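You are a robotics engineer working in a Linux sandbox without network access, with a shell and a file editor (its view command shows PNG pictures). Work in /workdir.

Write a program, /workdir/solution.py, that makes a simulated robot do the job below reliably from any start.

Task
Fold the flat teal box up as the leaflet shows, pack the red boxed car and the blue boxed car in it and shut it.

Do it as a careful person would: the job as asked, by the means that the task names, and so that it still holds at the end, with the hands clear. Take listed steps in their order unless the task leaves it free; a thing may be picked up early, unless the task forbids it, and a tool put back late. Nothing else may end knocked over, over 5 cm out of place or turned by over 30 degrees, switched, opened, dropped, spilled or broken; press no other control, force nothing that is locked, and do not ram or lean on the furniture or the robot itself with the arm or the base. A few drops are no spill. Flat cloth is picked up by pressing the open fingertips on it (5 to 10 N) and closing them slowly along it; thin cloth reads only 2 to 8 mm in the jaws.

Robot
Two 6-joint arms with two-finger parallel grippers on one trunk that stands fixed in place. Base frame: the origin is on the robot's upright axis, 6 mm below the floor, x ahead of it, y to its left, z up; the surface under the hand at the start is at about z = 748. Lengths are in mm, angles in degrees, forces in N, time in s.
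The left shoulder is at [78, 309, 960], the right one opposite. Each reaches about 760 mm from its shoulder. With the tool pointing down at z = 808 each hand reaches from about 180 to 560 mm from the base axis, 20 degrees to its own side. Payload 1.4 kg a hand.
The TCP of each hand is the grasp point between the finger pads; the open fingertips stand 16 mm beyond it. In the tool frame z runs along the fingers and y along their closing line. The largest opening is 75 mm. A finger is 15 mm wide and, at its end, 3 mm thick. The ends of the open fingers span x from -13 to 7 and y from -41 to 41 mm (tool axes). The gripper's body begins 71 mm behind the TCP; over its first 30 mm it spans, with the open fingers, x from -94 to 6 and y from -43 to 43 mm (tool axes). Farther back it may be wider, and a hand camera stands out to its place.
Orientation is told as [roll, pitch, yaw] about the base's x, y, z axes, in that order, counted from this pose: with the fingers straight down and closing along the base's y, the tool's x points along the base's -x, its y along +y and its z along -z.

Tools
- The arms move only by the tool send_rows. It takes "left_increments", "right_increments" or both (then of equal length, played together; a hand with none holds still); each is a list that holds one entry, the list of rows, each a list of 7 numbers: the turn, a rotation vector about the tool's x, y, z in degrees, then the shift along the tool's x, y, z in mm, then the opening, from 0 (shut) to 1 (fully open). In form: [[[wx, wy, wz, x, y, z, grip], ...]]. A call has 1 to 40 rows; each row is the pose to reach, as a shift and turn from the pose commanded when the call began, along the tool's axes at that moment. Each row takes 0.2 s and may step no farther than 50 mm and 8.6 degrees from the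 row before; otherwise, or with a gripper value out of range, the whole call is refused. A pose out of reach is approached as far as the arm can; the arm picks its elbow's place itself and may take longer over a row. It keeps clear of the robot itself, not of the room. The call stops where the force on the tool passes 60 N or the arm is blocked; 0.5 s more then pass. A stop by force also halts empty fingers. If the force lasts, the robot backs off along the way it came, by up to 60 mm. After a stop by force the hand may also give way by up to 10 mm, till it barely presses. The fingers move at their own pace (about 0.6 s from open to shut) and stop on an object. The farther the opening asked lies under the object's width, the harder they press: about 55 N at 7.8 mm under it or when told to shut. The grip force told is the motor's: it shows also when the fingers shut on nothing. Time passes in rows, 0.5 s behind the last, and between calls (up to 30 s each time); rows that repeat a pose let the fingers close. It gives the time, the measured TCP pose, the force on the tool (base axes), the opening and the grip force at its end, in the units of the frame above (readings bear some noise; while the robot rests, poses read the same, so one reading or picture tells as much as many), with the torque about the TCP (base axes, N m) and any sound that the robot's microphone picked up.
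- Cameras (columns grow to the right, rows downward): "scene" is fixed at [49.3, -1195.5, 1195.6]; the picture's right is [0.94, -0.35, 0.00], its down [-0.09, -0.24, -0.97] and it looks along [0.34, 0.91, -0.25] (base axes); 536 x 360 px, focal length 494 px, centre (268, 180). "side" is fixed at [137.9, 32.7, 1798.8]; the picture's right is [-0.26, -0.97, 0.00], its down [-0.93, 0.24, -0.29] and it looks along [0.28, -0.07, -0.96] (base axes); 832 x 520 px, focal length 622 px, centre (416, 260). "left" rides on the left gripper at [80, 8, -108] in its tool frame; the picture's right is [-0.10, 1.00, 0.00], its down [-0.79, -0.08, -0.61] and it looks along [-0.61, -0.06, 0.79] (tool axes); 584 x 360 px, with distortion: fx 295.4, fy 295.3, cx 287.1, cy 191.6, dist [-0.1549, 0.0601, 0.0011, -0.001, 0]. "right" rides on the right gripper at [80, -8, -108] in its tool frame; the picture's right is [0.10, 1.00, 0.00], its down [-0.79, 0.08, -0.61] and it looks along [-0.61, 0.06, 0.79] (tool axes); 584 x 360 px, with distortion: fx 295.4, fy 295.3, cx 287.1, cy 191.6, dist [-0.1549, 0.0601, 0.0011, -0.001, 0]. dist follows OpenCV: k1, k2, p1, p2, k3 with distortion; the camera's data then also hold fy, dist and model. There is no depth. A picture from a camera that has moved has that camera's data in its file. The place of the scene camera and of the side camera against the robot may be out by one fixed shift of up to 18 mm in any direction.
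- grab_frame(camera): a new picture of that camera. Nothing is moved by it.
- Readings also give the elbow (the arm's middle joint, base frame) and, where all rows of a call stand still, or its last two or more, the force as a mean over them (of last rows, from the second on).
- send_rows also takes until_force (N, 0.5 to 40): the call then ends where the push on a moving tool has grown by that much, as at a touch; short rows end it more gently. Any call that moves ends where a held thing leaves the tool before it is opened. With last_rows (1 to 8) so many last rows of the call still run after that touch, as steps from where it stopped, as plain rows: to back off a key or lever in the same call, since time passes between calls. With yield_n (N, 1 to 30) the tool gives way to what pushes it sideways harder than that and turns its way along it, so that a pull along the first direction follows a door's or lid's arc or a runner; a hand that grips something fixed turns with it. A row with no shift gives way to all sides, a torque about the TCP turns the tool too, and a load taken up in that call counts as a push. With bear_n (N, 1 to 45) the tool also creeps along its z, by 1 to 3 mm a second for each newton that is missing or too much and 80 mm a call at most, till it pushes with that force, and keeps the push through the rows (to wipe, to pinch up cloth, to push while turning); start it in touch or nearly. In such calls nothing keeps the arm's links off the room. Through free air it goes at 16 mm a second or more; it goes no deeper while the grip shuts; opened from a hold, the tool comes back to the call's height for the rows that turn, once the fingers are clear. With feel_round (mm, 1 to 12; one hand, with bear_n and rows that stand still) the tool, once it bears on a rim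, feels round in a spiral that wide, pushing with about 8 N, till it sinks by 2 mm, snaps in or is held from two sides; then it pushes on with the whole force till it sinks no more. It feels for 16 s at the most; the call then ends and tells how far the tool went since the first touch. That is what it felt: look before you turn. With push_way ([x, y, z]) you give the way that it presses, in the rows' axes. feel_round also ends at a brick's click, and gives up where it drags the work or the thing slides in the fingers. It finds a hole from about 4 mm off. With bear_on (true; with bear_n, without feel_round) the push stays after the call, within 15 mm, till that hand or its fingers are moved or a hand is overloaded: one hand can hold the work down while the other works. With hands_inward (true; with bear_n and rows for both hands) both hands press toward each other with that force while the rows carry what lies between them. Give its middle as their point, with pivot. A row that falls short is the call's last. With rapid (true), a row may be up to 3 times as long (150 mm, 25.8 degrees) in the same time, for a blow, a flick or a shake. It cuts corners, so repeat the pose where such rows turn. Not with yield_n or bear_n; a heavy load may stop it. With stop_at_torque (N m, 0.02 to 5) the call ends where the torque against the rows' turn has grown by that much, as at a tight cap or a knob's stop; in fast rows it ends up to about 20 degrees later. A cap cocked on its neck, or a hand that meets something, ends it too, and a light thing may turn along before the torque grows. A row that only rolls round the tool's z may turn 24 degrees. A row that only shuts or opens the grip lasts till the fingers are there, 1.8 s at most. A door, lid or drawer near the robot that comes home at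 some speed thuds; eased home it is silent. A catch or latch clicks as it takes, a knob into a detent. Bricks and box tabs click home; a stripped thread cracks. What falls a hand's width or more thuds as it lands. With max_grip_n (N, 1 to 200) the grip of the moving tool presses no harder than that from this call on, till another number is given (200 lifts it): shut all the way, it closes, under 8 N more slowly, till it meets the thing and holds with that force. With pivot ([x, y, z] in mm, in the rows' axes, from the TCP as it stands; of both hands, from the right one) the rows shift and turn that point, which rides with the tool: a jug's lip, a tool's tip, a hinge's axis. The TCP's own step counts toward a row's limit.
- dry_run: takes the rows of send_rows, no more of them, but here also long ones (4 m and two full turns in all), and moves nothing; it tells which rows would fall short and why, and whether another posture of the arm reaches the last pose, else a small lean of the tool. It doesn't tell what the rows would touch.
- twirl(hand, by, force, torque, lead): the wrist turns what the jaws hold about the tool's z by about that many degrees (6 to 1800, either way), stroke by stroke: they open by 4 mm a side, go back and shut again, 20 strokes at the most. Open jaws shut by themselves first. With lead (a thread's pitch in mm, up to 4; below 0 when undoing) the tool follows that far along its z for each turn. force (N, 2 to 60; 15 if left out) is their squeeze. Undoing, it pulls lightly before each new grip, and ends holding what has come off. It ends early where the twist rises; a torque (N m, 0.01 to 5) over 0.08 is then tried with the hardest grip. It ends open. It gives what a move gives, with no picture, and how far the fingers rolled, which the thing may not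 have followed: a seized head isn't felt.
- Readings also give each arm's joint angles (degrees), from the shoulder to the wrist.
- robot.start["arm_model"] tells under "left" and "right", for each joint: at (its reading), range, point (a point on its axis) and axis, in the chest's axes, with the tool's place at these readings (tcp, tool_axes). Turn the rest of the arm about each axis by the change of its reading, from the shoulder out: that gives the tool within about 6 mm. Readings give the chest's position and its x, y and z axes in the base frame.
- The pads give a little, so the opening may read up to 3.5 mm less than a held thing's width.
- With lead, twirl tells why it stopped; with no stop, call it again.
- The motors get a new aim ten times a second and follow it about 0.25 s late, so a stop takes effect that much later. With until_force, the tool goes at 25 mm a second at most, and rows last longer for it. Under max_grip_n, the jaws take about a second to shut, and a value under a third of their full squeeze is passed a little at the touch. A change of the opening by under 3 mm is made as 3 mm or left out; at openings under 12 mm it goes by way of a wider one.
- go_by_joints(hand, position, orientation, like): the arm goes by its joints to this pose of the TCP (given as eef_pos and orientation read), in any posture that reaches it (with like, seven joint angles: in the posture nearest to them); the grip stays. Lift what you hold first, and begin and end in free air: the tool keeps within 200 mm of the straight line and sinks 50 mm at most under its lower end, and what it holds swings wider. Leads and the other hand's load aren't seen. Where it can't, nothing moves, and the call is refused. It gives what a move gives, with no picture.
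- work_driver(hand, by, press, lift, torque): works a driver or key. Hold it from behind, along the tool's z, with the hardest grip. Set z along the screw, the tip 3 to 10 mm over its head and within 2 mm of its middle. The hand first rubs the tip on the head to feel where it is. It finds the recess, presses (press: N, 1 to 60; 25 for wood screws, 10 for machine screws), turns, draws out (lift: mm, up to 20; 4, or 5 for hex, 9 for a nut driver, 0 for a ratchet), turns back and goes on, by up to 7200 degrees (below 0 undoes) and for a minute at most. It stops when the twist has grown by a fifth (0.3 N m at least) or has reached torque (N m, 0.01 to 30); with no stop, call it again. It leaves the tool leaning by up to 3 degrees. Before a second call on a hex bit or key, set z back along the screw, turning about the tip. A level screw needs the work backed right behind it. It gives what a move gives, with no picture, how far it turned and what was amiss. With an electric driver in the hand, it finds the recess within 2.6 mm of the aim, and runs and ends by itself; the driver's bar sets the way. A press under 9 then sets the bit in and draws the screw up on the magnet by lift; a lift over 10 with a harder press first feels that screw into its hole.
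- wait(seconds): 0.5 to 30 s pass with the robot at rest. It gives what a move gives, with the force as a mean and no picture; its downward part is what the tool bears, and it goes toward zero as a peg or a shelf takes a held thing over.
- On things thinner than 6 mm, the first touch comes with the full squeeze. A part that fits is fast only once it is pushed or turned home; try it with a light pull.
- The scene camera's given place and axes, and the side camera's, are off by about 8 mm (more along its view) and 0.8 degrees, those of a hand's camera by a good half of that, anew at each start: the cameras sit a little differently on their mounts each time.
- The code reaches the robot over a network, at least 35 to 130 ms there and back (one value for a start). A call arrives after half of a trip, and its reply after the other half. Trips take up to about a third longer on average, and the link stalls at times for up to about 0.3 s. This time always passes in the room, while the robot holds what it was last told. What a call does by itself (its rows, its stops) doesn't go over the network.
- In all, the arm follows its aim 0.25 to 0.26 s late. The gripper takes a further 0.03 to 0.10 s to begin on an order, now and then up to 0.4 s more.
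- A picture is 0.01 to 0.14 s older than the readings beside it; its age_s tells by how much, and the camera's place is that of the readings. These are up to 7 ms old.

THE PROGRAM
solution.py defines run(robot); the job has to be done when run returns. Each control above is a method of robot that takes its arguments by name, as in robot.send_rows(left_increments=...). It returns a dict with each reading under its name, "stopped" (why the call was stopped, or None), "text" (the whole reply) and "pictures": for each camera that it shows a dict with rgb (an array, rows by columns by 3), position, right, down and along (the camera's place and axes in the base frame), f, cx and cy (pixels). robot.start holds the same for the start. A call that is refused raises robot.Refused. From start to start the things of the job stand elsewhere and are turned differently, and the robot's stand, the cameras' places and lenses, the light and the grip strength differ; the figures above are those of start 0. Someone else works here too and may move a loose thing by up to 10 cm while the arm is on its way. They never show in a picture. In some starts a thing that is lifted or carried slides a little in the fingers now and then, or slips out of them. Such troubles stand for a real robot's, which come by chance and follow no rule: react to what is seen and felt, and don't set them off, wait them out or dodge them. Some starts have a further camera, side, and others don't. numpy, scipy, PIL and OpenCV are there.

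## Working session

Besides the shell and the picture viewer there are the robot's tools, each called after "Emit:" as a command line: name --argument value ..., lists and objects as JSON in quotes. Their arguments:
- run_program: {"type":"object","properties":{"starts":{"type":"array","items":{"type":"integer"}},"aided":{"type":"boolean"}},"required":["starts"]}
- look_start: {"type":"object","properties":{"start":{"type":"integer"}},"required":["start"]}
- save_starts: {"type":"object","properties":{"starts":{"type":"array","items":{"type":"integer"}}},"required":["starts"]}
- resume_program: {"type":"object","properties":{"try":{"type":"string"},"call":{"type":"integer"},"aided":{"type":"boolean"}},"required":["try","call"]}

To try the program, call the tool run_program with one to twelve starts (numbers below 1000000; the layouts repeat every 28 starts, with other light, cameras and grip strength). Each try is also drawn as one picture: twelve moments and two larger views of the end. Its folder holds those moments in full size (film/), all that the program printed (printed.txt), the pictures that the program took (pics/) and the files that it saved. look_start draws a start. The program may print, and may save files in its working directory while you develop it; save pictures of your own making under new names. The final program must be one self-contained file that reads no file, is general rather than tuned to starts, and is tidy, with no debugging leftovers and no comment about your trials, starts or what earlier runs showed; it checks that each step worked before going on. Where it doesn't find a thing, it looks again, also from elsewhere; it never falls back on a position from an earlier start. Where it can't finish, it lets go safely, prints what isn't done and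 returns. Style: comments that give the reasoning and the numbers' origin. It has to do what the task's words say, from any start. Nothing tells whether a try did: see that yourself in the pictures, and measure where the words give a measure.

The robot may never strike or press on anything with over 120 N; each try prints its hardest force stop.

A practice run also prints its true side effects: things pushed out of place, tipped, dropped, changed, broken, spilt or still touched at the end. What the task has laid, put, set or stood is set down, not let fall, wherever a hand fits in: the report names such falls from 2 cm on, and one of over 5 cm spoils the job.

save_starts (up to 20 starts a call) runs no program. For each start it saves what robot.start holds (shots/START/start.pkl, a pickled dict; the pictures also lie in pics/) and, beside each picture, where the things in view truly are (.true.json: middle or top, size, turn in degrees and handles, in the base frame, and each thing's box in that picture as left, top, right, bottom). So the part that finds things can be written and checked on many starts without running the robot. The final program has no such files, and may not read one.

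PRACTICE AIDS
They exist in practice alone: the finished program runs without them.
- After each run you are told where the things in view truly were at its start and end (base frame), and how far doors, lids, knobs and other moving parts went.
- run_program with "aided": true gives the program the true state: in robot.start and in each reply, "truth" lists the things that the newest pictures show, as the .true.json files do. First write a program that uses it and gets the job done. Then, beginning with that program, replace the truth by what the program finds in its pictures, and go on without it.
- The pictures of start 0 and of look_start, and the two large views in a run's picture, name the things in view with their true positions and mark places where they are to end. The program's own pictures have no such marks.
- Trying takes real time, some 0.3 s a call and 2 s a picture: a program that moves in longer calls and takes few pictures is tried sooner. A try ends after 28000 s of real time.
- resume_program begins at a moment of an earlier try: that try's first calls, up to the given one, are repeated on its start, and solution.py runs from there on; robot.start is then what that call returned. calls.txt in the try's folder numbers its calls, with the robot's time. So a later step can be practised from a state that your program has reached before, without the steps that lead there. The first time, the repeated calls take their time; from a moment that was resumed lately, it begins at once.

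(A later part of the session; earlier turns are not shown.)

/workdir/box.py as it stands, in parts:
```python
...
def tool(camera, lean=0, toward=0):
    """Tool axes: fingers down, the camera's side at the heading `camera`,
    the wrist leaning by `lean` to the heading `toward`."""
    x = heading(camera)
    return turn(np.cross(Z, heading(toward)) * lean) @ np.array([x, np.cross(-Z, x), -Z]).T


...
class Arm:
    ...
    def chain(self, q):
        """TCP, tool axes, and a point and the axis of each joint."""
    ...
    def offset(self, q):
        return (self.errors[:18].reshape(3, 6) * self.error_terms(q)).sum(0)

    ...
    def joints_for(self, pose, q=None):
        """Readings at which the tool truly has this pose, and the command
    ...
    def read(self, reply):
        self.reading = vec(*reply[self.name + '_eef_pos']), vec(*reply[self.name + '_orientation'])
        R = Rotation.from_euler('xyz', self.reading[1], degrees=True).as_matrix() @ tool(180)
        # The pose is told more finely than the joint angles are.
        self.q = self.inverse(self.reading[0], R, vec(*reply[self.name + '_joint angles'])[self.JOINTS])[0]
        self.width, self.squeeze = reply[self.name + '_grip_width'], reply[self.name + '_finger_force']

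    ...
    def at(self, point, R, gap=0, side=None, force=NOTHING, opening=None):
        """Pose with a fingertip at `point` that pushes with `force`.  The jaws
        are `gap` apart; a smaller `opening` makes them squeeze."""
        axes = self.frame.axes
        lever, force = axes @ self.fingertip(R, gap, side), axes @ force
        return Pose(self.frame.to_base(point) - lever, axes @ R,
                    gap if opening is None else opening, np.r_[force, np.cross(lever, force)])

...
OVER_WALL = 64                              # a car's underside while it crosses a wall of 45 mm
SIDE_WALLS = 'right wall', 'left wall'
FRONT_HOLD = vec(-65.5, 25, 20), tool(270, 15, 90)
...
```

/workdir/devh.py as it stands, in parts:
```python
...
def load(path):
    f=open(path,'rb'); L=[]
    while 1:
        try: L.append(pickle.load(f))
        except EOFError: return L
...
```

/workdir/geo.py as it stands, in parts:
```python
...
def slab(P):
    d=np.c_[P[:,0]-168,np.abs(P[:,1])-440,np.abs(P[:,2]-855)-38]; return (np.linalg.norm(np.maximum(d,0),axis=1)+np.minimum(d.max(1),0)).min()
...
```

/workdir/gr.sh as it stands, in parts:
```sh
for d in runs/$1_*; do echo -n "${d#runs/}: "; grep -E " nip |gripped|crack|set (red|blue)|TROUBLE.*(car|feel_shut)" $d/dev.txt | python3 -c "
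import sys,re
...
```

```bash
cd /workdir && cat src/b_arm.py; cat dry3.py
```

```text
# -------------------------------------------------------------------- arms

Pose = namedtuple('Pose', 'p R opening wrench')
OPEN = 75.0
TIP = 16.0                                  # fingertips beyond the TCP
STIFFNESS = vec(80, 80, 80, 10, 10, 10)     # N m/rad: deflection against force read
LEAD = 182                                  # a command 200 mm ahead of the tool counts as blocked
# Balls that cover a hand: x, z (tool frame) and radius.
HAND_BALLS = ((-20, -25, 45), (-44, -65, 62), (-44, -130, 42), (-44, -180, 45), (85, -120, 28), (35, -140, 25))
SHELF_EDGE = vec(168, 893)                  # x and z of the robot's own shelf under its shoulders
MID_POSTURE = vec(25, 40, 95, 45, 90, 0)
# Spread of an arm's errors: joint zeros (degrees), joint scales (degrees per
# radian), sag (degrees per N m), and the camera's mount (mm, degrees).
ERROR_SPREAD = vec(1.5, 1.5, 1.5, 4, 2, 4, .5, 1, .5, .5, .5, .2,
                   .001, .08, .1, .4, .6, .1, 4, 4, 4, .4, .4, .4)


def braced(hold, push):
    """The hold, taking up most of the level part of the other hand's push."""
    force = -0.8 * push.wrench[:3] * (1, 1, 0)
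    return hold._replace(wrench=hold.wrench + np.r_[force, np.cross(push.p - hold.p, force) * Z])


class Arm:
    """Kinematics, calibration and commanded state of one arm."""

    JOINTS = [0, 1, 3, 4, 5, 6]             # the third reading is a fixed joint
    neighbour = ()                          # the other arm where it parks

    def __init__(self, link, name):
        self.link, self.name = link, name
        self.sign = 1 if name == 'left' else -1
        start = link.reply
        model, chest = start['arm_model'][name], vec(*start['chest position'])
        self.zero, self.range, points, axes = (
            np.array(model[k], float)[self.JOINTS] for k in ('at', 'range', 'point', 'axis'))
        self.points = points + chest
        self.axes = axes / np.linalg.norm(axes, axis=1, keepdims=True)
        self.tcp = vec(*model['tcp']) + chest
        self.tool_axes = Rotation.from_matrix(np.array(model['tool_axes']).T).as_matrix()
        self.mid_load = self.own_weight(MID_POSTURE)
        self.errors = np.zeros(len(ERROR_SPREAD))
        self.frame = Frame(NOTHING, 0.0)    # the box frame as this arm sees it
        self.q = self.zero
        self.read(start)
        self.bias = np.zeros(6)
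        self.rebase(min(OPEN, self.width))

    # Kinematics

    def chain(self, q):
        """TCP, tool axes, and a point and the axis of each joint."""
        R, t, points, axes = np.eye(3), NOTHING, [], []
        for point, axis, angle in zip(self.points, self.axes, q - self.zero):
            points.append(R @ point + t)
            axes.append(R @ axis)
            R = R @ turn(axis * angle)
            t = points[-1] - R @ point
        return R @ self.tcp + t, R @ self.tool_axes, np.array(points), np.array(axes)

    def jacobian(self, q):
        p, _, points, axes = self.chain(q)
        return np.vstack([np.cross(axes, p - points).T, axes.T])

    def inverse(self, p, R, q=None):
        """Joint angles for a tool pose, and how far they miss it."""
        if q is None:
            swing = atan(*(p - self.points[0])[1::-1])
            roll = self.sign * wrap(atan(R[1, 0], R[0, 0]) - swing - 180)
            q = vec(-self.sign * swing, 35, 90, 50, 90, roll)
        scale = vec(1, 1, 1, 200, 200, 200)  # a radian counts as 200 mm
        for _ in range(60):
            p_now, R_now = self.chain(q)[:2]
            miss = scale * np.r_[p - p_now, np.radians(rotvec(R @ R_now.T))]
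            if norm(miss) < 0.03:
                break
            J = scale[:, None] * self.jacobian(q)
            step = np.degrees(np.linalg.solve(J.T @ J + 25 * np.eye(6), J.T @ miss))
            q = q + step * min(1, 20 / abs(step).max())
        return q, norm(miss)

    def margin(self, q):
        return np.minimum(q - self.range[:, 0], self.range[:, 1] - q).min()

    # Calibration: true joint angles = readings + zero, scale and sag errors

    def own_weight(self, q):
        """Joint torques from rough link masses; only their trend matters."""
        p, R, at, axes = self.chain(q)
        centres = np.array([(at[1] + at[2]) / 2, (at[2] + at[3]) / 2, (at[3] + at[4]) / 2,
                            at[4], p + R @ vec(-40, 0, -85)])
        kg = vec(1, 1, .4, .4, .8)
        moments = [kg[max(j - 1, 0):] @ (centres[max(j - 1, 0):] - at[j]) for j in range(6)]
        return np.sum(axes * np.cross(moments, -9.81e-3 * Z), axis=1)

    def error_terms(self, q):
        return np.array([np.ones(6), np.radians(q - MID_POSTURE), self.own_weight(q) - self.mid_load])

    def offset(self, q):
        return (self.errors[:18].reshape(3, 6) * self.error_terms(q)).sum(0)

    def pose(self):
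        """Where the tool truly is."""
        return self.chain(self.q + self.offset(self.q))[:2]

    def mount(self, errors=None):
        """The camera's place and axes in the tool frame."""
        errors = self.errors if errors is None else errors
        axes = turn(Z * (90 + 5.59 * self.sign)) @ turn(U * -37.76)
        return vec(80, 8 * self.sign, -108) + errors[18:21], axes @ turn(errors[21:])

    def joints_for(self, pose, q=None):
        """Readings at which the tool truly has this pose, and the command
        that also makes it push with the pose's wrench."""
        true, miss = self.inverse(pose.p, pose.R, None if q is None else q + self.offset(q))
        q = true - self.offset(true - self.offset(true))
        J = self.jacobian(q)
        give = J.T @ pose.wrench / 1000 / STIFFNESS
        command = q + self.bias + np.degrees(give) * LEAD / max(LEAD, norm(J[:3] @ give))
        expect(miss < 1 and self.margin(command) > 1, f'the {self.name} hand cannot reach {pose.p.round()}')
        return q, command

    def within_reach(self, pose):
        """The pose, leaning toward the shoulder about the fingertips if the arm is too short for it."""
        axis = np.cross(Z, heading(atan(*(self.points[0] - pose.p)[1::-1])))
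        for lean in range(0, 17, 2):
            R = turn(axis * lean) @ pose.R
            leaning = pose._replace(p=pose.p + TIP * (pose.R - R)[:, 2], R=R)
            with suppress(Trouble):
                if all(self.margin(q) > 2 and q[2] > 12 for q in self.joints_for(leaning)):
                    return leaning
        return pose

    # State

    def read(self, reply):
        self.reading = vec(*reply[self.name + '_eef_pos']), vec(*reply[self.name + '_orientation'])
        R = Rotation.from_euler('xyz', self.reading[1], degrees=True).as_matrix() @ tool(180)
        # The pose is told more finely than the joint angles are.
        self.q = self.inverse(self.reading[0], R, vec(*reply[self.name + '_joint angles'])[self.JOINTS])[0]
        self.width, self.squeeze = reply[self.name + '_grip_width'], reply[self.name + '_finger_force']

    def rebase(self, opening):
        """The robot now commands the measured pose."""
        self.sent = self.q
        self.aim = Pose(*self.pose(), opening, np.zeros(6))

    def recalibrate(self, errors):
        self.errors = errors
        q = self.sent - self.bias
        self.aim = Pose(*self.chain(q + self.offset(q))[:2], self.aim.opening, np.zeros(6))

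    def trim(self):
        """In free air, take part of the gap between command and reading into
        later commands; the rest is joint friction, which changes sides."""
        self.bias = self.bias + 0.4 * (self.sent - self.q - self.bias)

    # Poses and moves in the box frame

    @staticmethod
    def fingertip(R, gap, side):
        """From the TCP to the point between the fingertips, or to the tip of
        the finger that lies toward `side`."""
        return R @ vec(0, 0 if side is None else np.sign(R[:, 1] @ side) * (gap / 2 + 1), TIP)

    def at(self, point, R, gap=0, side=None, force=NOTHING, opening=None):
        """Pose with a fingertip at `point` that pushes with `force`.  The jaws
        are `gap` apart; a smaller `opening` makes them squeeze."""
        axes = self.frame.axes
        lever, force = axes @ self.fingertip(R, gap, side), axes @ force
        return Pose(self.frame.to_base(point) - lever, axes @ R,
                    gap if opening is None else opening, np.r_[force, np.cross(lever, force)])

    def tip(self, side=None):
        p, R = self.pose()
        return self.frame.from_base(p) + self.fingertip(self.frame.axes.T @ R, self.width, side)

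    def go(self, *poses, **how):
        self.link.move({self: poses}, **how)

    def travel(self, pose, rest=1):
        self.link.travel({self: pose}, rest)

    def jaws(self, opening, grip=None, rest=0):
        self.go(self.aim._replace(opening=opening), grip=grip, rest=rest)

    def nip(self, order):
        """Shut to an opening from well apart, since smaller changes are left out."""
        self.jaws(order + 7)
        self.jaws(order)
        return self.width

    def feel_shut(self, width, force):
        """Shut on a frail thing, a millimetre farther each time, until it is held with `force`.

        A force limit will not do: the jaws keep it in steps of 3 mm, which
        crush a weak carton.  They also take such a step where they end 0.5 mm
        short of an order.  As they travel whole millimetres from where they
        last touched, the order has to be the widest that gives its millimetre.
        """
        order = None
        for _ in range(18):
            if order is None or self.squeeze > 0.35:
                free = self.nip(width + 2)
                order = free + 0.25
                for more in (0.25, 0.12, 0.06):
                    order += more * (self.nip(order + more) < free + 0.5)
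                order -= 2.05
            order -= 1
            width = self.nip(order)
            DEV.say('nip', round(order, 2), width, self.squeeze)  #dev
            if self.squeeze > force:
                return
        raise Trouble('nothing is between the fingers')

    @property
    def holding(self):
        return self.squeeze > 0.8 and self.width > 1

    def shove(self, point, way, R, force, limit, gap, side, holds=()):
        """Push a fingertip to a point, harder along `way` while it lags, up to
        `limit` N.  Returns the force that it took; the arm gives 5 mm per N.
        `holds` has the arm and pose of a hand that keeps the box from sliding."""
        for _ in range(5):
            push = self.at(point, R, gap, side, way * force)
            self.link.move({self: [push], **{arm: [braced(hold, push)] for arm, hold in holds}}, step=6, rest=1)
            lag, before = (point - self.tip(side)) @ way, force
            DEV.note(f'shove {force:.1f} lag {lag:.1f} {point}', self, side)  #dev
            force = min(limit, force + np.clip(lag / 5, -1, 2))
            if force < before + 0.5:
                break
        return force

    def balls(self, q):
        """Centres and radii of balls that cover the hand and the forearm."""
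        p, R, joints, _ = self.chain(q)
        return ([(p + R @ vec(x, 0, z), radius) for x, z, radius in HAND_BALLS]
                + [(centre, 40) for centre in np.linspace(joints[2], joints[3], 6)])

    def can_reach(self, *poses, elbow=5):
        """With room to spare in the joints, the elbow bent, and clear of the shelf and the parked arm."""
        def clear(centre, radius):
            return (norm(np.maximum(centre[::2] - SHELF_EDGE, 0)) > radius + 8
                    and all(norm(centre - c) > radius + r + 50 for c, r in self.neighbour))

        try:
            return all(self.margin(q) > 5 and q[2] > elbow and all(clear(*ball) for ball in self.balls(q))
                       for pose in poses for q in self.joints_for(pose))
        except Trouble:
            return False


class Link:
    """Turns poses into rows, and keeps track of what the robot was told."""

    def __init__(self, robot):
        self.robot, self.reply = robot, robot.start
        self.arms = Arm(self, 'left'), Arm(self, 'right')
        self.clicks = 0

    def call(self, control, **arguments):
        try:
            self.reply = getattr(self.robot, control)(**arguments)
        except self.robot.Refused as refusal:
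            raise Trouble(f'{control} was refused: {refusal}') from None
        self.clicks += sum(sounds.count('click') for sounds in re.findall('heard:.*', self.reply['text']))
        for arm in self.arms:
            arm.read(self.reply)

    def wait(self, seconds):
        self.call('wait', seconds=seconds)

    def picture(self, arm):
        return self.robot.grab_frame(camera=arm.name)['pictures'][arm.name]

    def move(self, ways, step=30, swing=7, rest=0, **how):
        """Straight lines through the poses of each arm, in step with each
        other.  A row spans `step` mm, `swing` degrees and 2.5 N at most."""
        ways = {arm: [arm.within_reach(pose) for pose in way] for arm, way in ways.items()}
        paths = {arm: [arm.aim] for arm in ways}
        for k in range(max(map(len, ways.values()))):
            legs = {arm: (paths[arm][-1], way[min(k, len(way) - 1)]) for arm, way in ways.items()}
            rows = max(max(norm(b.p - a.p) / step, norm(rotvec(a.R.T @ b.R)) / swing,
                           norm((b.wrench - a.wrench)[:3]) / 2.5, 1) for a, b in legs.values())
            for arm, (a, b) in legs.items():
                paths[arm] += [Pose(a.p + t * (b.p - a.p), a.R @ turn(t * rotvec(a.R.T @ b.R)),
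                                    a.opening + t * (b.opening - a.opening),
                                    a.wrench + t * (b.wrench - a.wrench))
                               for t in np.linspace(0, 1, int(np.ceil(rows - 1e-6)) + 1)[1:]]
        commands = {}
        for arm, path in paths.items():
            q, commands[arm] = arm.q, []
            for pose in path[1:]:
                q, command = arm.joints_for(pose, q)
                commands[arm].append((command, pose.opening))
        self.play(commands, rest, **how)
        for arm, path in paths.items():
            arm.aim = path[-1]

    def travel(self, goals, rest=1, **how):
        """A long move through free air.  It is straight in the joints, so the
        wrist never has to roll through its stop."""
        goals = {arm: arm.within_reach(pose) for arm, pose in goals.items()}
        self.play({arm: [(arm.joints_for(pose)[1], pose.opening)] for arm, pose in goals.items()}, rest, **how)
        for arm, pose in goals.items():
            arm.aim = pose

    @staticmethod
    def spaced(commands):
        """The joint commands, with more between those too far apart for a row."""
        rows = {arm: [(arm.sent, None)] for arm in commands}
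        for step in zip(*commands.values()):
            rates = [arm.jacobian(q) @ (end - rows[arm][-1][0]) for arm, (end, _) in zip(rows, step)
                     for q in np.linspace(rows[arm][-1][0], end, 3)]
            count = 1 + int(max(max(norm(np.radians(r[:3])) / 33, norm(r[3:]) / 7.3) for r in rates))
            for arm, (end, opening) in zip(rows, step):
                rows[arm] += [(q, opening) for q in np.linspace(rows[arm][-1][0], end, count + 1)[1:]]
        return {arm: rows[arm][1:] for arm in rows}

    def play(self, commands, rest=0, grip=None):
        """Send joint commands as rows, 40 to a call."""
        todo = self.spaced({arm: rows + rows[-1:] * rest for arm, rows in commands.items()})
        options, stops = {} if grip is None else {'max_grip_n': grip}, 0
        holding = [arm for arm in self.arms if arm.holding]
        while any(todo.values()):
            self.call('send_rows', **options, **{
                arm.name + '_increments': [self.increments(arm, rows[:40])] for arm, rows in todo.items()})
            DEV.log(self, todo)  #dev
            stop = re.search('.*commanded pose is now the measured|.*out of reach.*', self.reply['text'])
            if not stop:
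                for arm, rows in todo.items():
                    arm.sent, todo[arm] = rows[:40][-1][0], rows[40:]
                continue
            why, row = stop[0], re.search(r'row (\d+)', stop[0])
            todo = {arm: rows[min(int(row[1]), len(rows)) - 1 if row else 0:] for arm, rows in todo.items()}
            for arm in todo if 'out of reach' in why else self.arms:
                arm.rebase(arm.aim.opening)
                if 'out of reach' in why:   # the command stays close to the row that fell short
                    arm.sent = todo[arm][0][0]
            # Go on where a row was missed by next to nothing, or the hands still hold what they held.
            harmless = 'short by 0.0 mm' in why or 'held thing' in why and all(arm.holding for arm in holding)
            stops += 1
            expect(stops < 5 and row and harmless, why)
            for arm in todo:
                self.resync(arm)
            todo = self.spaced(todo)

    @staticmethod
    def increments(arm, rows):
        p0, R0 = arm.chain(arm.sent)[:2]
        poses = [(arm.chain(q), np.clip(opening / OPEN, 0, 1)) for q, opening in rows]
        return [np.r_[rotvec(R0.T @ R), R0.T @ (p - p0), grip].tolist() for (p, R, _, _), grip in poses]

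    def resync(self, arm):
        """Rows are relative, so a call that is cut short leaves the commanded pose
        in doubt.  An absolute move to where the hand is makes it known again."""
        q = arm.q
        self.call('go_by_joints', hand=arm.name, position=arm.reading[0].tolist(),
                  orientation=arm.reading[1].tolist(), like=list(self.reply[arm.name + '_joint angles']))
        arm.rebase(arm.aim.opening)
        arm.sent = q


"""reach of every stage with the box off its place"""
import sys,os,pickle,traceback,glob,collections; sys.path.insert(0,'/workdir'); os.makedirs('/tmp/dry',exist_ok=True); os.chdir('/tmp/dry')
import box
from box import *
from devh import *
DEV.dry=True; DEV.car=lambda *a:0; DEV.peek=lambda *a:0
BAD=collections.defaultdict(list); TRUE={}; jf=Arm.joints_for
def play(l,commands,rest=0,grip=None):
    for a,c in commands.items(): a.sent=c[-1][0]; a.q=TRUE.get(c[-1][0].tobytes(),c[-1][0]); a.width=c[-1][1]
def joints_for(s,pose,q=None):
    q,c=jf(s,pose,q); TRUE[c.tobytes()]=q
    m=s.margin(c); miss=norm(s.chain(q+s.offset(q))[0]-pose.p)
    if m<LIM or miss>1:
        st=[f for f in traceback.extract_stack() if f.filename.endswith('box.py')]
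        if not any(f.name in('can_reach','within_reach') for f in st):
            ln=' '.join(f'{f.name}:{f.lineno}' for f in st if f.name not in('go','move','travel','jaws','<genexpr>'))+' '+s.name[0]
            j=np.minimum(c-s.range[:,0],s.range[:,1]-c).argmin()
            NOW[ln]=min(NOW.get(ln,(99,)),(round(m-miss,1),int(j),tuple(c.round().tolist()),tuple(OFF.round().tolist()),tuple(s.frame.from_base(pose.p).round().tolist())))
    return q,c
ex=box.expect; INW=False; wr=Arm.within_reach; LEAN={}
def within(s,pose):
    global INW
    INW=True; r=wr(s,pose); INW=False; a=norm(rotvec(r.R@pose.R.T))
    if a>1:
        ln=' '.join(f'{f.name}:{f.lineno}' for f in traceback.extract_stack() if f.filename.endswith('box.py') and f.name not in('go','move','travel','jaws','<genexpr>')); LEAN.setdefault(ln,[]).append(round(a))
    return r
Arm.within_reach=within
Arm.joints_for=joints_for; Link.play=play; Arm.trim=lambda s:0; Link.wait=lambda s,t:0; Link.picture=lambda s,a:0; box.expect=lambda c,m:ex(c,m) if INW else 0; box.View=lambda *a:0
Arm.feel_shut=lambda s,w,f:s.jaws(35); Job.check_shut=lambda s:(s.view_from(s.left,(*s.frame.origin[:2],115,10,115,300)),s.hover(s.right,vec(-25,-35,105),tool(270,18,270)))
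def look(s,arm,*a,**k):
    if s.place: s.frame=s.on_table(*(vec(*s.place)+OFF))
    arm.frame=s.frame; s.unsure={}
Bench.look=look; box.find_car=lambda views,colour,*a:JOB.cars[colour]._replace(score=1)
ia=Bench.is_at; Bench.is_at=lambda s,p,slack=1:ia(s,p,max(slack,SL+.01))
SL=float(sys.argv[1]); LIM=float(sys.argv[2]); rng=np.random.default_rng(0); N=int(sys.argv[3])
for k in map(int,sys.argv[4:]) if sys.argv[4:] else range(2,11):
    F=sorted(glob.glob(f'/workdir/runs/108_*/state_{k}.pkl')+glob.glob(f'/workdir/runs/087_*/state_{k}.pkl'))
    BAD.clear()
    for i in range(N):
        JOB=pickle.load(open(F[i%len(F)],'rb'))[0]; NOW={}
        for a in JOB.arms: a.squeeze=0
        JOB.link.clicks=2
        OFF=np.r_[heading(rng.uniform(0,360))[:2]*16,rng.choice([-5,5])]*SL
        look(JOB,JOB.left); look(JOB,JOB.right)
        STEPS[k][1](JOB)
        for ln,v in NOW.items(): BAD[ln].append(v)
    print('==',k,STEPS[k][0])
    for ln,v in LEAN.items(): print('  lean',ln,len(v),max(v))
    LEAN.clear()
    for ln,v in BAD.items(): print(' ',ln,len(v),'fail',sum(x[0]<1 for x in v),min(v))
```

```bash
cd /workdir && cat dry2.py; cat > t1.py <<'EOF'
import pickle,glob,re
from box import *
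for d in sorted(glob.glob('runs/11[01]_*')):
    try: j=pickle.load(open(d+'/state_3.pkl','rb'))[0]
    except Exception as e: print(d,e); continue
    txt=open(d+'/dev.txt').read(); i=txt.index('SAVED 3')
    tr=re.findall(r'<[-\d ]+>',txt[:i])[-1]
    print(d,j.frame.origin.round(),round(j.frame.yaw,1),tr,round(j.angles['right wall']))
EOF
python t1.py
```

```text
"""offline run of the job on perfect arms: reach, shelf, table, hand-hand, hand-box and hand-room clearance"""
import sys,os,pickle,traceback; sys.path.insert(0,'/workdir'); os.makedirs('/tmp/dry',exist_ok=True); os.chdir('/tmp/dry')
import geo,lay,box
from box import *
from devh import *
from scipy.spatial import cKDTree
DEV.dry=True; DEV.car=lambda *a:0; DEV.peek=lambda *a:0; rep={}; MIN={}; rows=[0,0,0]
def boxgap(job,P):
    sh=Shape(job.angles); Q=job.frame.from_base(P); best=(99,'')
    for (n,p),R,t in zip(PANELS.items(),sh.R,sh.t):
        if 'slot' in n or 'tab' in n or (p.corners@R.T+t)[:,2].max()<8: continue
        best=min(best,((((Q-t)@R)@p.normals.T-p.limits).max(1).min(),n))
    return best
def thinggap(P):
    best=(99,'')
    for t in OTHERS:
        if 'size' not in t or 'centre' not in t: continue
        d=abs(Frame(vec(*t['centre']),t['yaw']).from_base(P))-vec(*t['size'])/2
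        if 'leaflet' in t['name']: Q=Frame(vec(*t['centre']),t['yaw']+90).from_base(P); d[:,1]=np.maximum(d[:,1],(-96.5-Q[:,0])*cos(27)+(Q[:,2]+132)*sin(27))
        best=min(best,((np.linalg.norm(np.maximum(d,0),axis=1)+np.minimum(d.max(1),0)).min(),t['name']))
    return best
def play(l,commands,rest=0,grip=None,loaded=False):
    st=[f for f in traceback.extract_stack() if f.filename.endswith('box.py')]; ln=' '.join(f'{f.name}:{f.lineno}' for f in st if f.name not in('go','move','travel','jaws')); trav=any(f.name=='travel' for f in st)
    N=len(next(iter(commands.values()))); rows[0]+=N+rest; rows[1]+=1
    for k in range(N):
        for a,c in commands.items(): a.sent=c[k][0]; a.q=TRUE.get(c[k][0].tobytes(),c[k][0]); a.width=max(c[k][1],HELD.get(a,0))
        if k%2 and k<N-1: continue
        C={a:geo.arm(a.name,a.q,a.width) for a in l.arms}; S={a:np.concatenate(geo.arm(a.name,a.sent,a.width)) for a in l.arms}; M={a:np.concatenate(C[a]) for a in C}
        hh=min(cKDTree(M[l.arms[0]]).query(M[l.arms[1]])[0].min(),cKDTree(S[l.arms[0]]).query(S[l.arms[1]])[0].min()+5); z=JOB.frame.origin[2]
        for a in commands:
            d=min(geo.slab(X[a]+[0,0,dz]) for X in(M,S) for dz in((731-z,751-z) if ALL else (0,))); tb=C[a][1][:,2].min()-z; m=a.margin(a.sent)
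            rm=(geo.room(M[a],z),'') if ALL and not any(w in ln for w in('lay_out','pack')) else thinggap(M[a]); bx=boxgap(JOB,M[a] if trav else C[a][1]) if 'carry:' not in ln else (99,'')
            V_={'joint':m-4,'shelf':d-10,'hands':hh-25,'table':tb-10,'room '+rm[1]:rm[0]-8,'box '+bx[1]:bx[0]-8}; bad=min(V_.values())
            for n,v in V_.items():
                if v<MIN.get(n,(99,))[0] and 'park' not in ln: MIN[n]=(round(v),ln.split()[-1]+a.name[0])
            if bad<rep.get((ln,a.name),(0,))[0]: rep[ln,a.name]=(bad,f'{ln} {a.name[0]} {k}/{N} tip{JOB.frame.from_base(a.pose()[0]+16*a.pose()[1][:,2]).round()} '+(f'q{a.sent.round()} ' if m<4 else '')+' '.join(f'{n}{v:.0f}' for n,v in V_.items() if v<0))
TRUE={}; HELD={}; jf=Arm.joints_for
def joints_for(s,pose,q=None): q,c=jf(s,pose,q); TRUE[c.tobytes()]=q; return q,c
Arm.joints_for=joints_for; Link.play=play; Arm.trim=lambda s:0; Link.wait=lambda s,t:0; Link.picture=lambda s,a:rows.__setitem__(2,rows[2]+1); box.expect=lambda c,m:0; box.View=lambda *a:0
def look(s,arm,*a,**k): arm.frame=s.frame; s.unsure={}; rows[2]+=1
Arm.feel_shut=lambda s,w,f:s.jaws(35); Arm.within_reach=lambda s,p:p; Job.check_shut=lambda s:0
Bench.look=look; box.find_car=lambda views,colour,*a:JOB.cars[colour]._replace(score=1)
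cc=Mover.carry_car
def carry_car(s,arm,*a): HELD[arm]=36; cc(s,arm,*a); HELD.clear()
Mover.carry_car=carry_car
class R: pass
def go(s,stages):
    global JOB,OTHERS
    R.start=pickle.load(open(f'/workdir/shots/{s}/start.pkl','rb')); JOB=j=Job(R); j.frame,cars,OTHERS=lay.things(s); rep.clear(); j.frame=Frame(j.frame.origin-Z*1.5,j.frame.yaw)
    j.cars={c:Car(j.on_table(*t['centre'][:2]).origin,t['yaw'],86,1) for c,t in zip(('red','blue'),cars)}; j.park(*j.arms)
    try:
        base=list(OTHERS)
        for name,f in stages:
            OTHERS[:]=base+[dict(name=c+' car',centre=k.place+Z*14,size=[92,39,30],yaw=k.yaw) for c,k in j.cars.items() if name[:4] in('fold','roll')]
            f(j)
    except Trouble as e: print(s,'TROUBLE',e,[f'{f.name}:{f.lineno}' for f in traceback.extract_tb(e.__traceback__)][1:4])
    for v in rep.values(): print(s,v[1])
if __name__=='__main__':
    ALL=len(sys.argv)<2
    if ALL: go(6,STEPS[1:]); print('rows,calls,pictures',rows,'time',rows[0]*.2+rows[1]*.6)
    elif sys.argv[1]=='full':
        for s in map(int,sys.argv[2:]): go(s,STEPS[1:])
    else:
        for s in (range(28) if sys.argv[1]=='all' else map(int,sys.argv[1:])): go(s,STEPS[1:2])
runs/110_start215 [335.  -2. 742.] 0.5 <340 -1 742 1 0> 64
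runs/110_start301 [326.  -2. 740.] 1.9 <332 -4 740 1 0> 68
runs/110_start302 [333.  -3. 751.] -0.1 <326 -4 752 -1 0> 66
runs/110_start303 [332.   1. 738.] 2.1 <324 -13 739 0 0> 63
runs/110_start304 [335.  -3. 742.] -0.8 <331 -1 743 -1 0> 67
runs/110_start305 [333.   1. 737.] 0.8 <332 -6 738 -1 0> 68
runs/110_start306 [339.   4. 746.] 0.4 <346 11 745 2 0> 65
runs/110_start307 [336.   6. 743.] 0.2 <329 12 745 1 0> 68
runs/110_start308 [338.   2. 747.] 0.7 <349 4 748 1 0> 68
runs/110_start309 [331.   7. 737.] -0.1 <334 11 739 1 0> 69
runs/110_start311 [325.  -0. 741.] 1.7 <333 -2 743 1 1> 66
runs/110_start312 [334.  10. 738.] 1.9 <349 12 736 2 0> 63
runs/111_start310 [332.   7. 733.] 1.0 <336 8 733 1 0> 67
runs/111_start313 [336.   6. 743.] -0.1 <333 3 744 0 0> 68
runs/111_start314 [334.   1. 734.] 0.6 <316 4 737 1 0> 65
runs/111_start315 [338.  -8. 731.] -0.4 <334 -8 733 0 0> 66
runs/111_start316 [332.  -1. 738.] 1.0 <324 -3 739 -1 0> 63
runs/111_start317 [333.  14. 740.] 1.0 <349 12 740 -1 0> 64
runs/111_start318 [332.   8. 731.] 0.9 <340 10 733 1 0> 67
runs/111_start319 [337.   0. 744.] 0.4 <336 0 746 0 0> 66
runs/111_start322 [337.  -5. 742.] 0.0 <348 -5 741 0 0> 65
runs/111_start323 [331.  10. 742.] 1.1 <343 5 743 0 0> 66
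runs/111_start327 [333.  -5. 741.] -0.0 <338 -3 742 0 0> 66
runs/111_start333 [331.   2. 738.] 0.4 <331 -3 738 -1 0> 68
```

```bash
cd /workdir && cat geo.py; sed -e "s/'shelf':d-10/'shelf':d-45/" dry2.py > dry4.py && python dry4.py | grep shelf
```

```text
from core import *
from scipy.spatial import cKDTree
ST=pickle.load(open('/workdir/shots/6/start.pkl','rb')); KK={h:Kin(ST,h) for h in('left','right')}
def tool(z,x):
    z=np.array(z,float); z/=np.linalg.norm(z); x=np.array(x,float); x-=z*(x@z); x/=np.linalg.norm(x); return np.array([x,np.cross(z,x),z]).T
def grid(*r,s=6): return np.stack(np.meshgrid(*[np.linspace(a,b,max(2,int((b-a)/s)+1)) for a,b in r]),-1).reshape(-1,3)
def cloud(h,w):
    sg=1 if h=='left' else -1; F=[]
    for z in np.arange(16,-62,-4.):
        x0=np.interp(-z,[-16,0,20,35,52],[-5,-20,-40,-55,-94]); t=np.interp(-z,[-16,0,20,40,55],[2.2,5,11,19,27])
        for x in np.linspace(x0,6,max(2,int((6-x0)/6))):
            for s in(-1,1): F+=[(x,s*(w/2+.5),z),(x,s*min(w/2+.5+t,max(45,w/2+8)),z)]
    body=grid((-94,6),(-45,45),(-85,-62),s=10)
    cyl=[(-44.5+29*np.cos(a),29*np.sin(a),z) for a in np.linspace(0,6.28,16) for z in range(-200,-84,10)]
    cam=np.r_[grid((73,103),(8*sg-12,8*sg+12),(-135,-105),s=10),np.linspace((-15,0,-150),(80,8*sg,-130),12)]
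    return np.array(F),np.r_[body,cyl,cam]
SPH=np.array([v for v in grid((-1,1),(-1,1),(-1,1),s=1) if v.any()]); SPH/=np.linalg.norm(SPH,axis=1)[:,None]
def arm(h,q,w):
    p,R,P,A=KK[h].fk(q,True); f,b=cloud(h,w)
    return f@R.T+p,np.concatenate([b@R.T+p]+[c+SPH*r for c,r in[(P[4],36),(P[4]+A[4]*32*np.sign(A[4]@(P[4]-P[3])),33),(P[3],40)]+[(P[3]+(P[2]-P[3])*t,32) for t in(.2,.4,.6,.8,1)]])
def slab(P):
    d=np.c_[P[:,0]-168,np.abs(P[:,1])-440,np.abs(P[:,2]-855)-38]; return (np.linalg.norm(np.maximum(d,0),axis=1)+np.minimum(d.max(1),0)).min()
def ik(h,p,R,q0=None):
    best=None
    for q in ([q0] if q0 is not None else [])+[np.array([np.degrees(np.arctan2(p[1]-KK[h].pt[0][1],p[0]-60)),30,90,40,90,r]) for r in(-70,70)]:
        q,e,m=KK[h].ik(p,R,q); q[5]=(q[5]+180)%360-180; m=np.minimum(q-KK[h].rng[:,0],KK[h].rng[:,1]-q).min()
        if e>1: m=-99
        if best is None or m>best[1]: best=(q,m)
        if m>0: break
    return best
def chk(h,c,yaw,tip,R,w=0,zt=738,q0=None):
    B=rv([0,0,yaw]); Rw=B@R; p=np.array([*c,zt])+B@np.array(tip,float)-Rw@TIP
    q,m=ik(h,p,Rw,q0)
    return q,m,slab(np.concatenate(arm(h,q,w)))
def room(P,z):
    """clearance to the zones where other things stand in some layout"""
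    def d(*a): a=np.array(a); return (np.linalg.norm(np.maximum(a,0),axis=0)+np.minimum(a.max(0),0)).min()
    x,y,h=P[:,0],P[:,1],P[:,2]-z
    return min(d(315-x,328-y,h-173),d(445+.6*h-x,300-abs(y),h-265),d(265-y,h-28),d(y+225,h-28),d(608+.55*h-x,h-265))
6 lay_out:1859 put_aside:1340 carry_car:1306 r 12/29 tip[-183. -231.   19.] shelf-31
6 lay_out:1859 put_aside:1341 set_car_down:1313 r 0/3 tip[-215. -190.   14.] shelf-10
6 lay_out:1859 put_aside:1341 set_car_down:1320 r 0/2 tip[-215. -190.    7.] shelf-10
6 lay_out:1859 put_aside:1341 set_car_down:1322 r 0/5 tip[-215. -190.   21.] shelf-10
6 fold_sides:1879 raise_side_wall:1465 crease:1447 straddle:1503 r 11/12 tip[-0. 82. 15.] shelf-21
6 fold_sides:1879 raise_side_wall:1465 crease:1447 straddle:1505 r 5/6 tip[-0. 75. 22.] shelf-28
6 fold_sides:1879 raise_side_wall:1465 crease:1447 straddle:1515 r 0/21 tip[-0. 73. 21.] shelf-25
6 fold_sides:1879 raise_side_wall:1465 crease:1447 straddle:1512 r 1/2 tip[-0. 56. 11.] shelf-24
6 fold_sides:1881 overbend_left_wall:1536 hold_down:1418 r 9/10 tip[ -0. -25.   3.] shelf-1
6 fold_first_ear:1884 fold_ear:1567 hover:1075 r 0/1 tip[-102. -115.   67.] shelf-26
6 fold_first_ear:1884 fold_ear:1567 hover:1079 r 0/2 tip[-102. -115.   67.] shelf-26
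6 fold_first_ear:1884 fold_ear:1574 r 4/5 tip[-102. -115.   12.] shelf-26
6 fold_first_ear:1884 fold_ear:1576 r 2/19 tip[-108.  -91.   21.] shelf-32
6 fold_first_ear:1884 fold_ear:1580 r 10/13 tip[-97. -63.  58.] shelf-21
6 fold_front:1895 roll_inner_wall:1645 raise_front_wall:1592 hover:1075 l 0/1 tip[-178.   25.   65.] shelf-11
6 fold_front:1895 roll_inner_wall:1645 raise_front_wall:1592 hover:1079 l 0/2 tip[-178.   25.   65.] shelf-11
6 fold_front:1895 roll_inner_wall:1645 raise_front_wall:1595 l 4/9 tip[-166.   25.   26.] shelf-33
6 fold_front:1895 roll_inner_wall:1645 raise_front_wall:1605 l 0/14 tip[-138.   25.   22.] shelf-22
6 pack_blue:1929 pack:1354 pick_car:1284 r 0/1 tip[ 222. -191.   70.] shelf-11
6 pack_blue:1929 pack:1354 pick_car:1296 r 2/6 tip[ 222. -191.   43.] shelf-10
6 pack_blue:1929 pack:1354 pick_car:1298 r 0/1 tip[ 222. -191.    8.] shelf-10
6 pack_blue:1929 pack:1354 pick_car:1301 r 0/2 tip[ 222. -191.   14.] shelf-10
6 pack_blue:1929 pack:1361 carry_car:1306 r 0/14 tip[ 210. -185.   19.] shelf-10
6 pack_blue:1929 pack:1365 carry_car:1306 r 0/17 tip[ 105. -133.   72.] shelf-5
```

```bash
cd /workdir && cat src/e_calib.py; cat > t1.py <<'EOF'
import pickle,glob,re,geo
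from box import *
for d in sorted(glob.glob('runs/11[01]_*')+glob.glob('runs/108_*')):
    try: j=pickle.load(open(d+'/state_3.pkl','rb'))[0]
    except Exception as e: print(d,e); continue
    txt=open(d+'/dev.txt').read(); i=txt.index('SAVED 3')
    tr=np.array(re.findall(r'<([-\d ]+)>',txt[:i])[-1].split(),float)
    out=[]
    for a in j.arms:
        a.frame=j.frame
        pose=a.at((-108,-91,21),tool(270,20,270)) if a is j.right else a.at((0,0,21),tool(180,22,90))
        q,c=a.joints_for(pose)
        out.append((pose.p-a.chain(q)[0]).round())
    print(d[5:],'bel-true',(j.frame.origin-tr[:3]).round(),'cal-read',*out,'slab cmd',round(geo.slab(np.concatenate(geo.arm('right',c,0))),1),'cal',round(geo.slab(np.concatenate(geo.arm('right',q+a.offset(q),0))),1))
EOF
python t1.py
```

```text
# -------------------------------------------------------------- calibration

def finger_outline(s):
    """Corners of the end of a fully open finger; the first is its very tip."""
    return np.array([(x, s * (38.2 + y), z)
                     for z, front, back, thick in ((16, 4, -3, 2.2), (0, 4.5, -20, 5), (-12, 5, -32, 8.5))
                     for x in (front, back) for y in (0, thick)])


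def find_fingertips(views):
    """Pairs of a fingertip and its pixel.  Over many views the fingers stay
    dark and grey, while what lies behind them averages bright and coloured."""
    view = views[0]
    image = np.mean([abs(v.cyan) + 0.3 * np.minimum(v.rgb.max(2), 130) for v in views], axis=0)
    place, axes = view.arm.mount(0 * ERROR_SPREAD)
    tips, reach = [], 32
    for s in (-1, 1):
        pixels = view.in_lens((finger_outline(s) - place) @ axes)
        left, top = pixels[0].astype(int) - (22, 10)
        finger = np.ones((34 * 8, 44 * 8), np.float32)
        cv2.fillConvexPoly(finger, cv2.convexHull(((pixels - (left, top) + 0.5) * 8).astype(np.int32)), 0)
        scores = cv2.matchTemplate(image[top - reach:top + 34 + reach, left - reach:left + 44 + reach],
                                   cv2.resize(finger, (44, 34), interpolation=cv2.INTER_AREA), cv2.TM_CCOEFF_NORMED)
        _, score, _, at = cv2.minMaxLoc(cv2.resize(scores, None, fx=8, fy=8, interpolation=cv2.INTER_CUBIC))
        DEV.tips.append(score)  #dev
        if score > 0.8:
            tips.append((finger_outline(s)[0], pixels[0] + (np.array(at) + 0.5) / 8 - 0.5 - reach))
    return tips


def calibrate(arms, sights):
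    """Set the arms' errors so that all (view, fit) pairs see the blank in one
    level frame, and return that frame."""
    # Play in the joints adds 0.15 degrees and 0.6 mm to a fit's own doubt.
    play = np.diag(vec(.15, .15, .15, .6, .6, .6) ** 2)
    weights = [np.linalg.inv(np.linalg.cholesky(fit.covariance[:6, :6] + play)) for _, fit in sights]
    terms = [view.arm.error_terms(view.q) for view, _ in sights]
    views = {arm: [view for view, _ in sights if view.arm is arm] for arm in arms}
    tips = {arm: find_fingertips(views[arm]) for arm in arms}
    guess = sights[-1][1].frame

    def unpack(x):
        return (dict(zip(arms, x[4:].reshape(2, -1) * ERROR_SPREAD)),
                Frame(guess.origin + x[:3], guess.yaw + x[3]))

    def misfits(x):
        errors, frame = unpack(x)
        mounts = {arm: arm.mount(errors[arm]) for arm in arms}
        result = []
        for (view, fit), term, weight in zip(sights, terms, weights):
            p, R = view.arm.chain(view.q + (errors[view.arm][:18].reshape(3, 6) * term).sum(0))[:2]
            place, axes = mounts[view.arm]
            change = R @ axes @ view.axes.T
            result.append(weight @ np.r_[rotvec(change @ fit.axes @ frame.axes.T),
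                                         p + R @ place + change @ (view.tip - view.eye)
                                         - frame.to_base((view.tip - fit.origin) @ fit.axes)])
        for arm, (place, axes) in mounts.items():
            result += [(views[arm][0].in_lens((tip - place) @ axes) - pixel) / 0.3 for tip, pixel in tips[arm]]
        return result + [x[4:]]

    x = np.concatenate([np.zeros(4)] + [arm.errors / ERROR_SPREAD for arm in arms])
    for _ in range(3):
        now = np.concatenate(misfits(x))
        J = np.array([np.concatenate(misfits(x + 0.01 * e)) - now for e in np.eye(len(x))]).T / 0.01
        x -= np.linalg.lstsq(J, now, rcond=None)[0]
    errors, frame = unpack(x)
    DEV.say('misfits', np.round([norm(m) for m in misfits(x)], 1))  #dev
    expect(max(map(norm, misfits(x)[:len(sights)])) < 4, 'the blank moved while it was looked at')
    for arm in arms:
        arm.recalibrate(errors[arm])
    return frame

108_start0 bel-true [-11.  -3.  -0.] cal-read [-10.   1.  -1.] [ -8. -16.  -4.] slab cmd 19.4 cal 18.0
108_start1 bel-true [-2. -4. -2.] cal-read [-1. -6. -2.] [ -2. -10.  -3.] slab cmd 20.8 cal 18.4
108_start14 bel-true [-10.   1.   1.] cal-read [-8.  7. -6.] [-6. -8. -1.] slab cmd 20.3 cal 14.3
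108_start15 bel-true [-10.   6.   0.] cal-read [-7. 14. -6.] [-9. -5. -1.] slab cmd 17.1 cal 12.9
108_start16 bel-true [ 0.  3. -0.] cal-read [ 2.  7. -0.] [ 5. 11.  3.] slab cmd 6.5 cal 12.1
108_start25 bel-true [-1.  6. -1.] cal-read [ 1. 13. -6.] [ 3. 10.  2.] slab cmd 9.2 cal 9.4
108_start3 bel-true [-9.  1. -1.] cal-read [-7.  8. -4.] [-4. -7. -2.] slab cmd 10.8 cal 7.6
108_start4 bel-true [-14.  -2.   1.] cal-read [-13.   5.  -2.] [ -8. -17.  -4.] slab cmd 21.6 cal 14.5
108_start5 bel-true [ 3.  3. -1.] cal-read [ 4. -0. -6.] [ 2. -2.  0.] slab cmd 14.4 cal 16.9
108_start6 bel-true [18. -2. -3.] cal-read [ 15. -13.   1.] [13.  7.  2.] slab cmd 13.1 cal 23.2
108_start8 bel-true [8. 3. 1.] cal-read [8. 5. 2.] [10. 14.  4.] slab cmd 5.8 cal 11.4
108_start9 bel-true [-17.   3.  -1.] cal-read [-14.  19.  -3.] [-5. -6. -1.] slab cmd 19.0 cal 12.1
110_start215 bel-true [-5. -1. -0.] cal-read [-4.  2. -3.] [-1. -6. -1.] slab cmd 16.0 cal 14.8
110_start301 bel-true [-6.  2.  0.] cal-read [-4.  8. -2.] [-3. -3. -1.] slab cmd 6.7 cal 5.7
110_start302 bel-true [ 7.  1. -1.] cal-read [6. 3. 2.] [10. 10.  3.] slab cmd 5.0 cal 11.4
110_start303 bel-true [ 8. 14. -1.] cal-read [ 9. 14. -7.] [ 4. 21.  4.] slab cmd 11.5 cal 11.7
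110_start304 bel-true [ 4. -2. -1.] cal-read [ 3. -1. -0.] [6. 2. 2.] slab cmd 7.8 cal 12.0
110_start305 bel-true [ 1.  7. -1.] cal-read [ 1. 13. -6.] [ 3. 10.  2.] slab cmd 13.3 cal 12.2
110_start306 bel-true [-7. -7.  1.] cal-read [-8. -6. -0.] [ -5. -21.  -4.] slab cmd 19.1 cal 18.6
110_start307 bel-true [ 7. -6. -2.] cal-read [  4. -14.  -1.] [ 2. -8. -0.] slab cmd 8.3 cal 15.0
110_start308 bel-true [-11.  -2.  -1.] cal-read [-10.   1.  -2.] [ -7. -15.  -4.] slab cmd 18.9 cal 17.4
110_start309 bel-true [-3. -4. -2.] cal-read [-1. -5. -3.] [ 2. -8. -2.] slab cmd 8.3 cal 9.9
110_start311 bel-true [-8.  2. -2.] cal-read [-6.  6. -4.] [-2. -5. -1.] slab cmd 8.9 cal 5.1
110_start312 bel-true [-15.  -2.   2.] cal-read [-13.   4.  -1.] [ -8. -19.  -5.] slab cmd 22.3 cal 14.3
111_start310 bel-true [-4. -1.  0.] cal-read [-4.  0. -2.] [-0. -6. -1.] slab cmd 14.2 cal 11.4
111_start313 bel-true [ 3.  3. -1.] cal-read [ 4.  1. -6.] [ 1. -2. -0.] slab cmd 10.2 cal 14.3
111_start314 bel-true [18. -3. -3.] cal-read [ 14. -13.  -0.] [13.  7.  2.] slab cmd 3.6 cal 13.0
111_start315 bel-true [ 4. -0. -2.] cal-read [ 3. -4. -3.] [ 1. -3. -0.] slab cmd 10.0 cal 16.4
111_start316 bel-true [ 8.  2. -1.] cal-read [7. 6. 2.] [10. 13.  4.] slab cmd 6.5 cal 11.0
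111_start317 bel-true [-16.   2.  -0.] cal-read [-15.  18.  -3.] [-5. -8. -1.] slab cmd 19.0 cal 12.3
111_start318 bel-true [-8. -2. -2.] cal-read [-7.  2. -4.] [ -8. -17.  -5.] slab cmd 5.3 cal 12.1
111_start319 bel-true [ 1.  0. -2.] cal-read [-0.  2. -3.] [ 1. -2. -1.] slab cmd 15.0 cal 15.7
111_start322 bel-true [-11.   0.   1.] cal-read [-9.  6. -6.] [ -7. -10.  -2.] slab cmd 20.8 cal 15.8
111_start323 bel-true [-12.   5.  -1.] cal-read [-8. 12. -7.] [-8. -7. -2.] slab cmd 14.0 cal 10.5
111_start327 bel-true [-5. -2. -1.] cal-read [-4.  3. -4.] [ 0. -5. -1.] slab cmd 11.4 cal 11.8
111_start333 bel-true [-0.  5. -0.] cal-read [ 1. 11. -5.] [3. 9. 3.] slab cmd 10.5 cal 10.2
```

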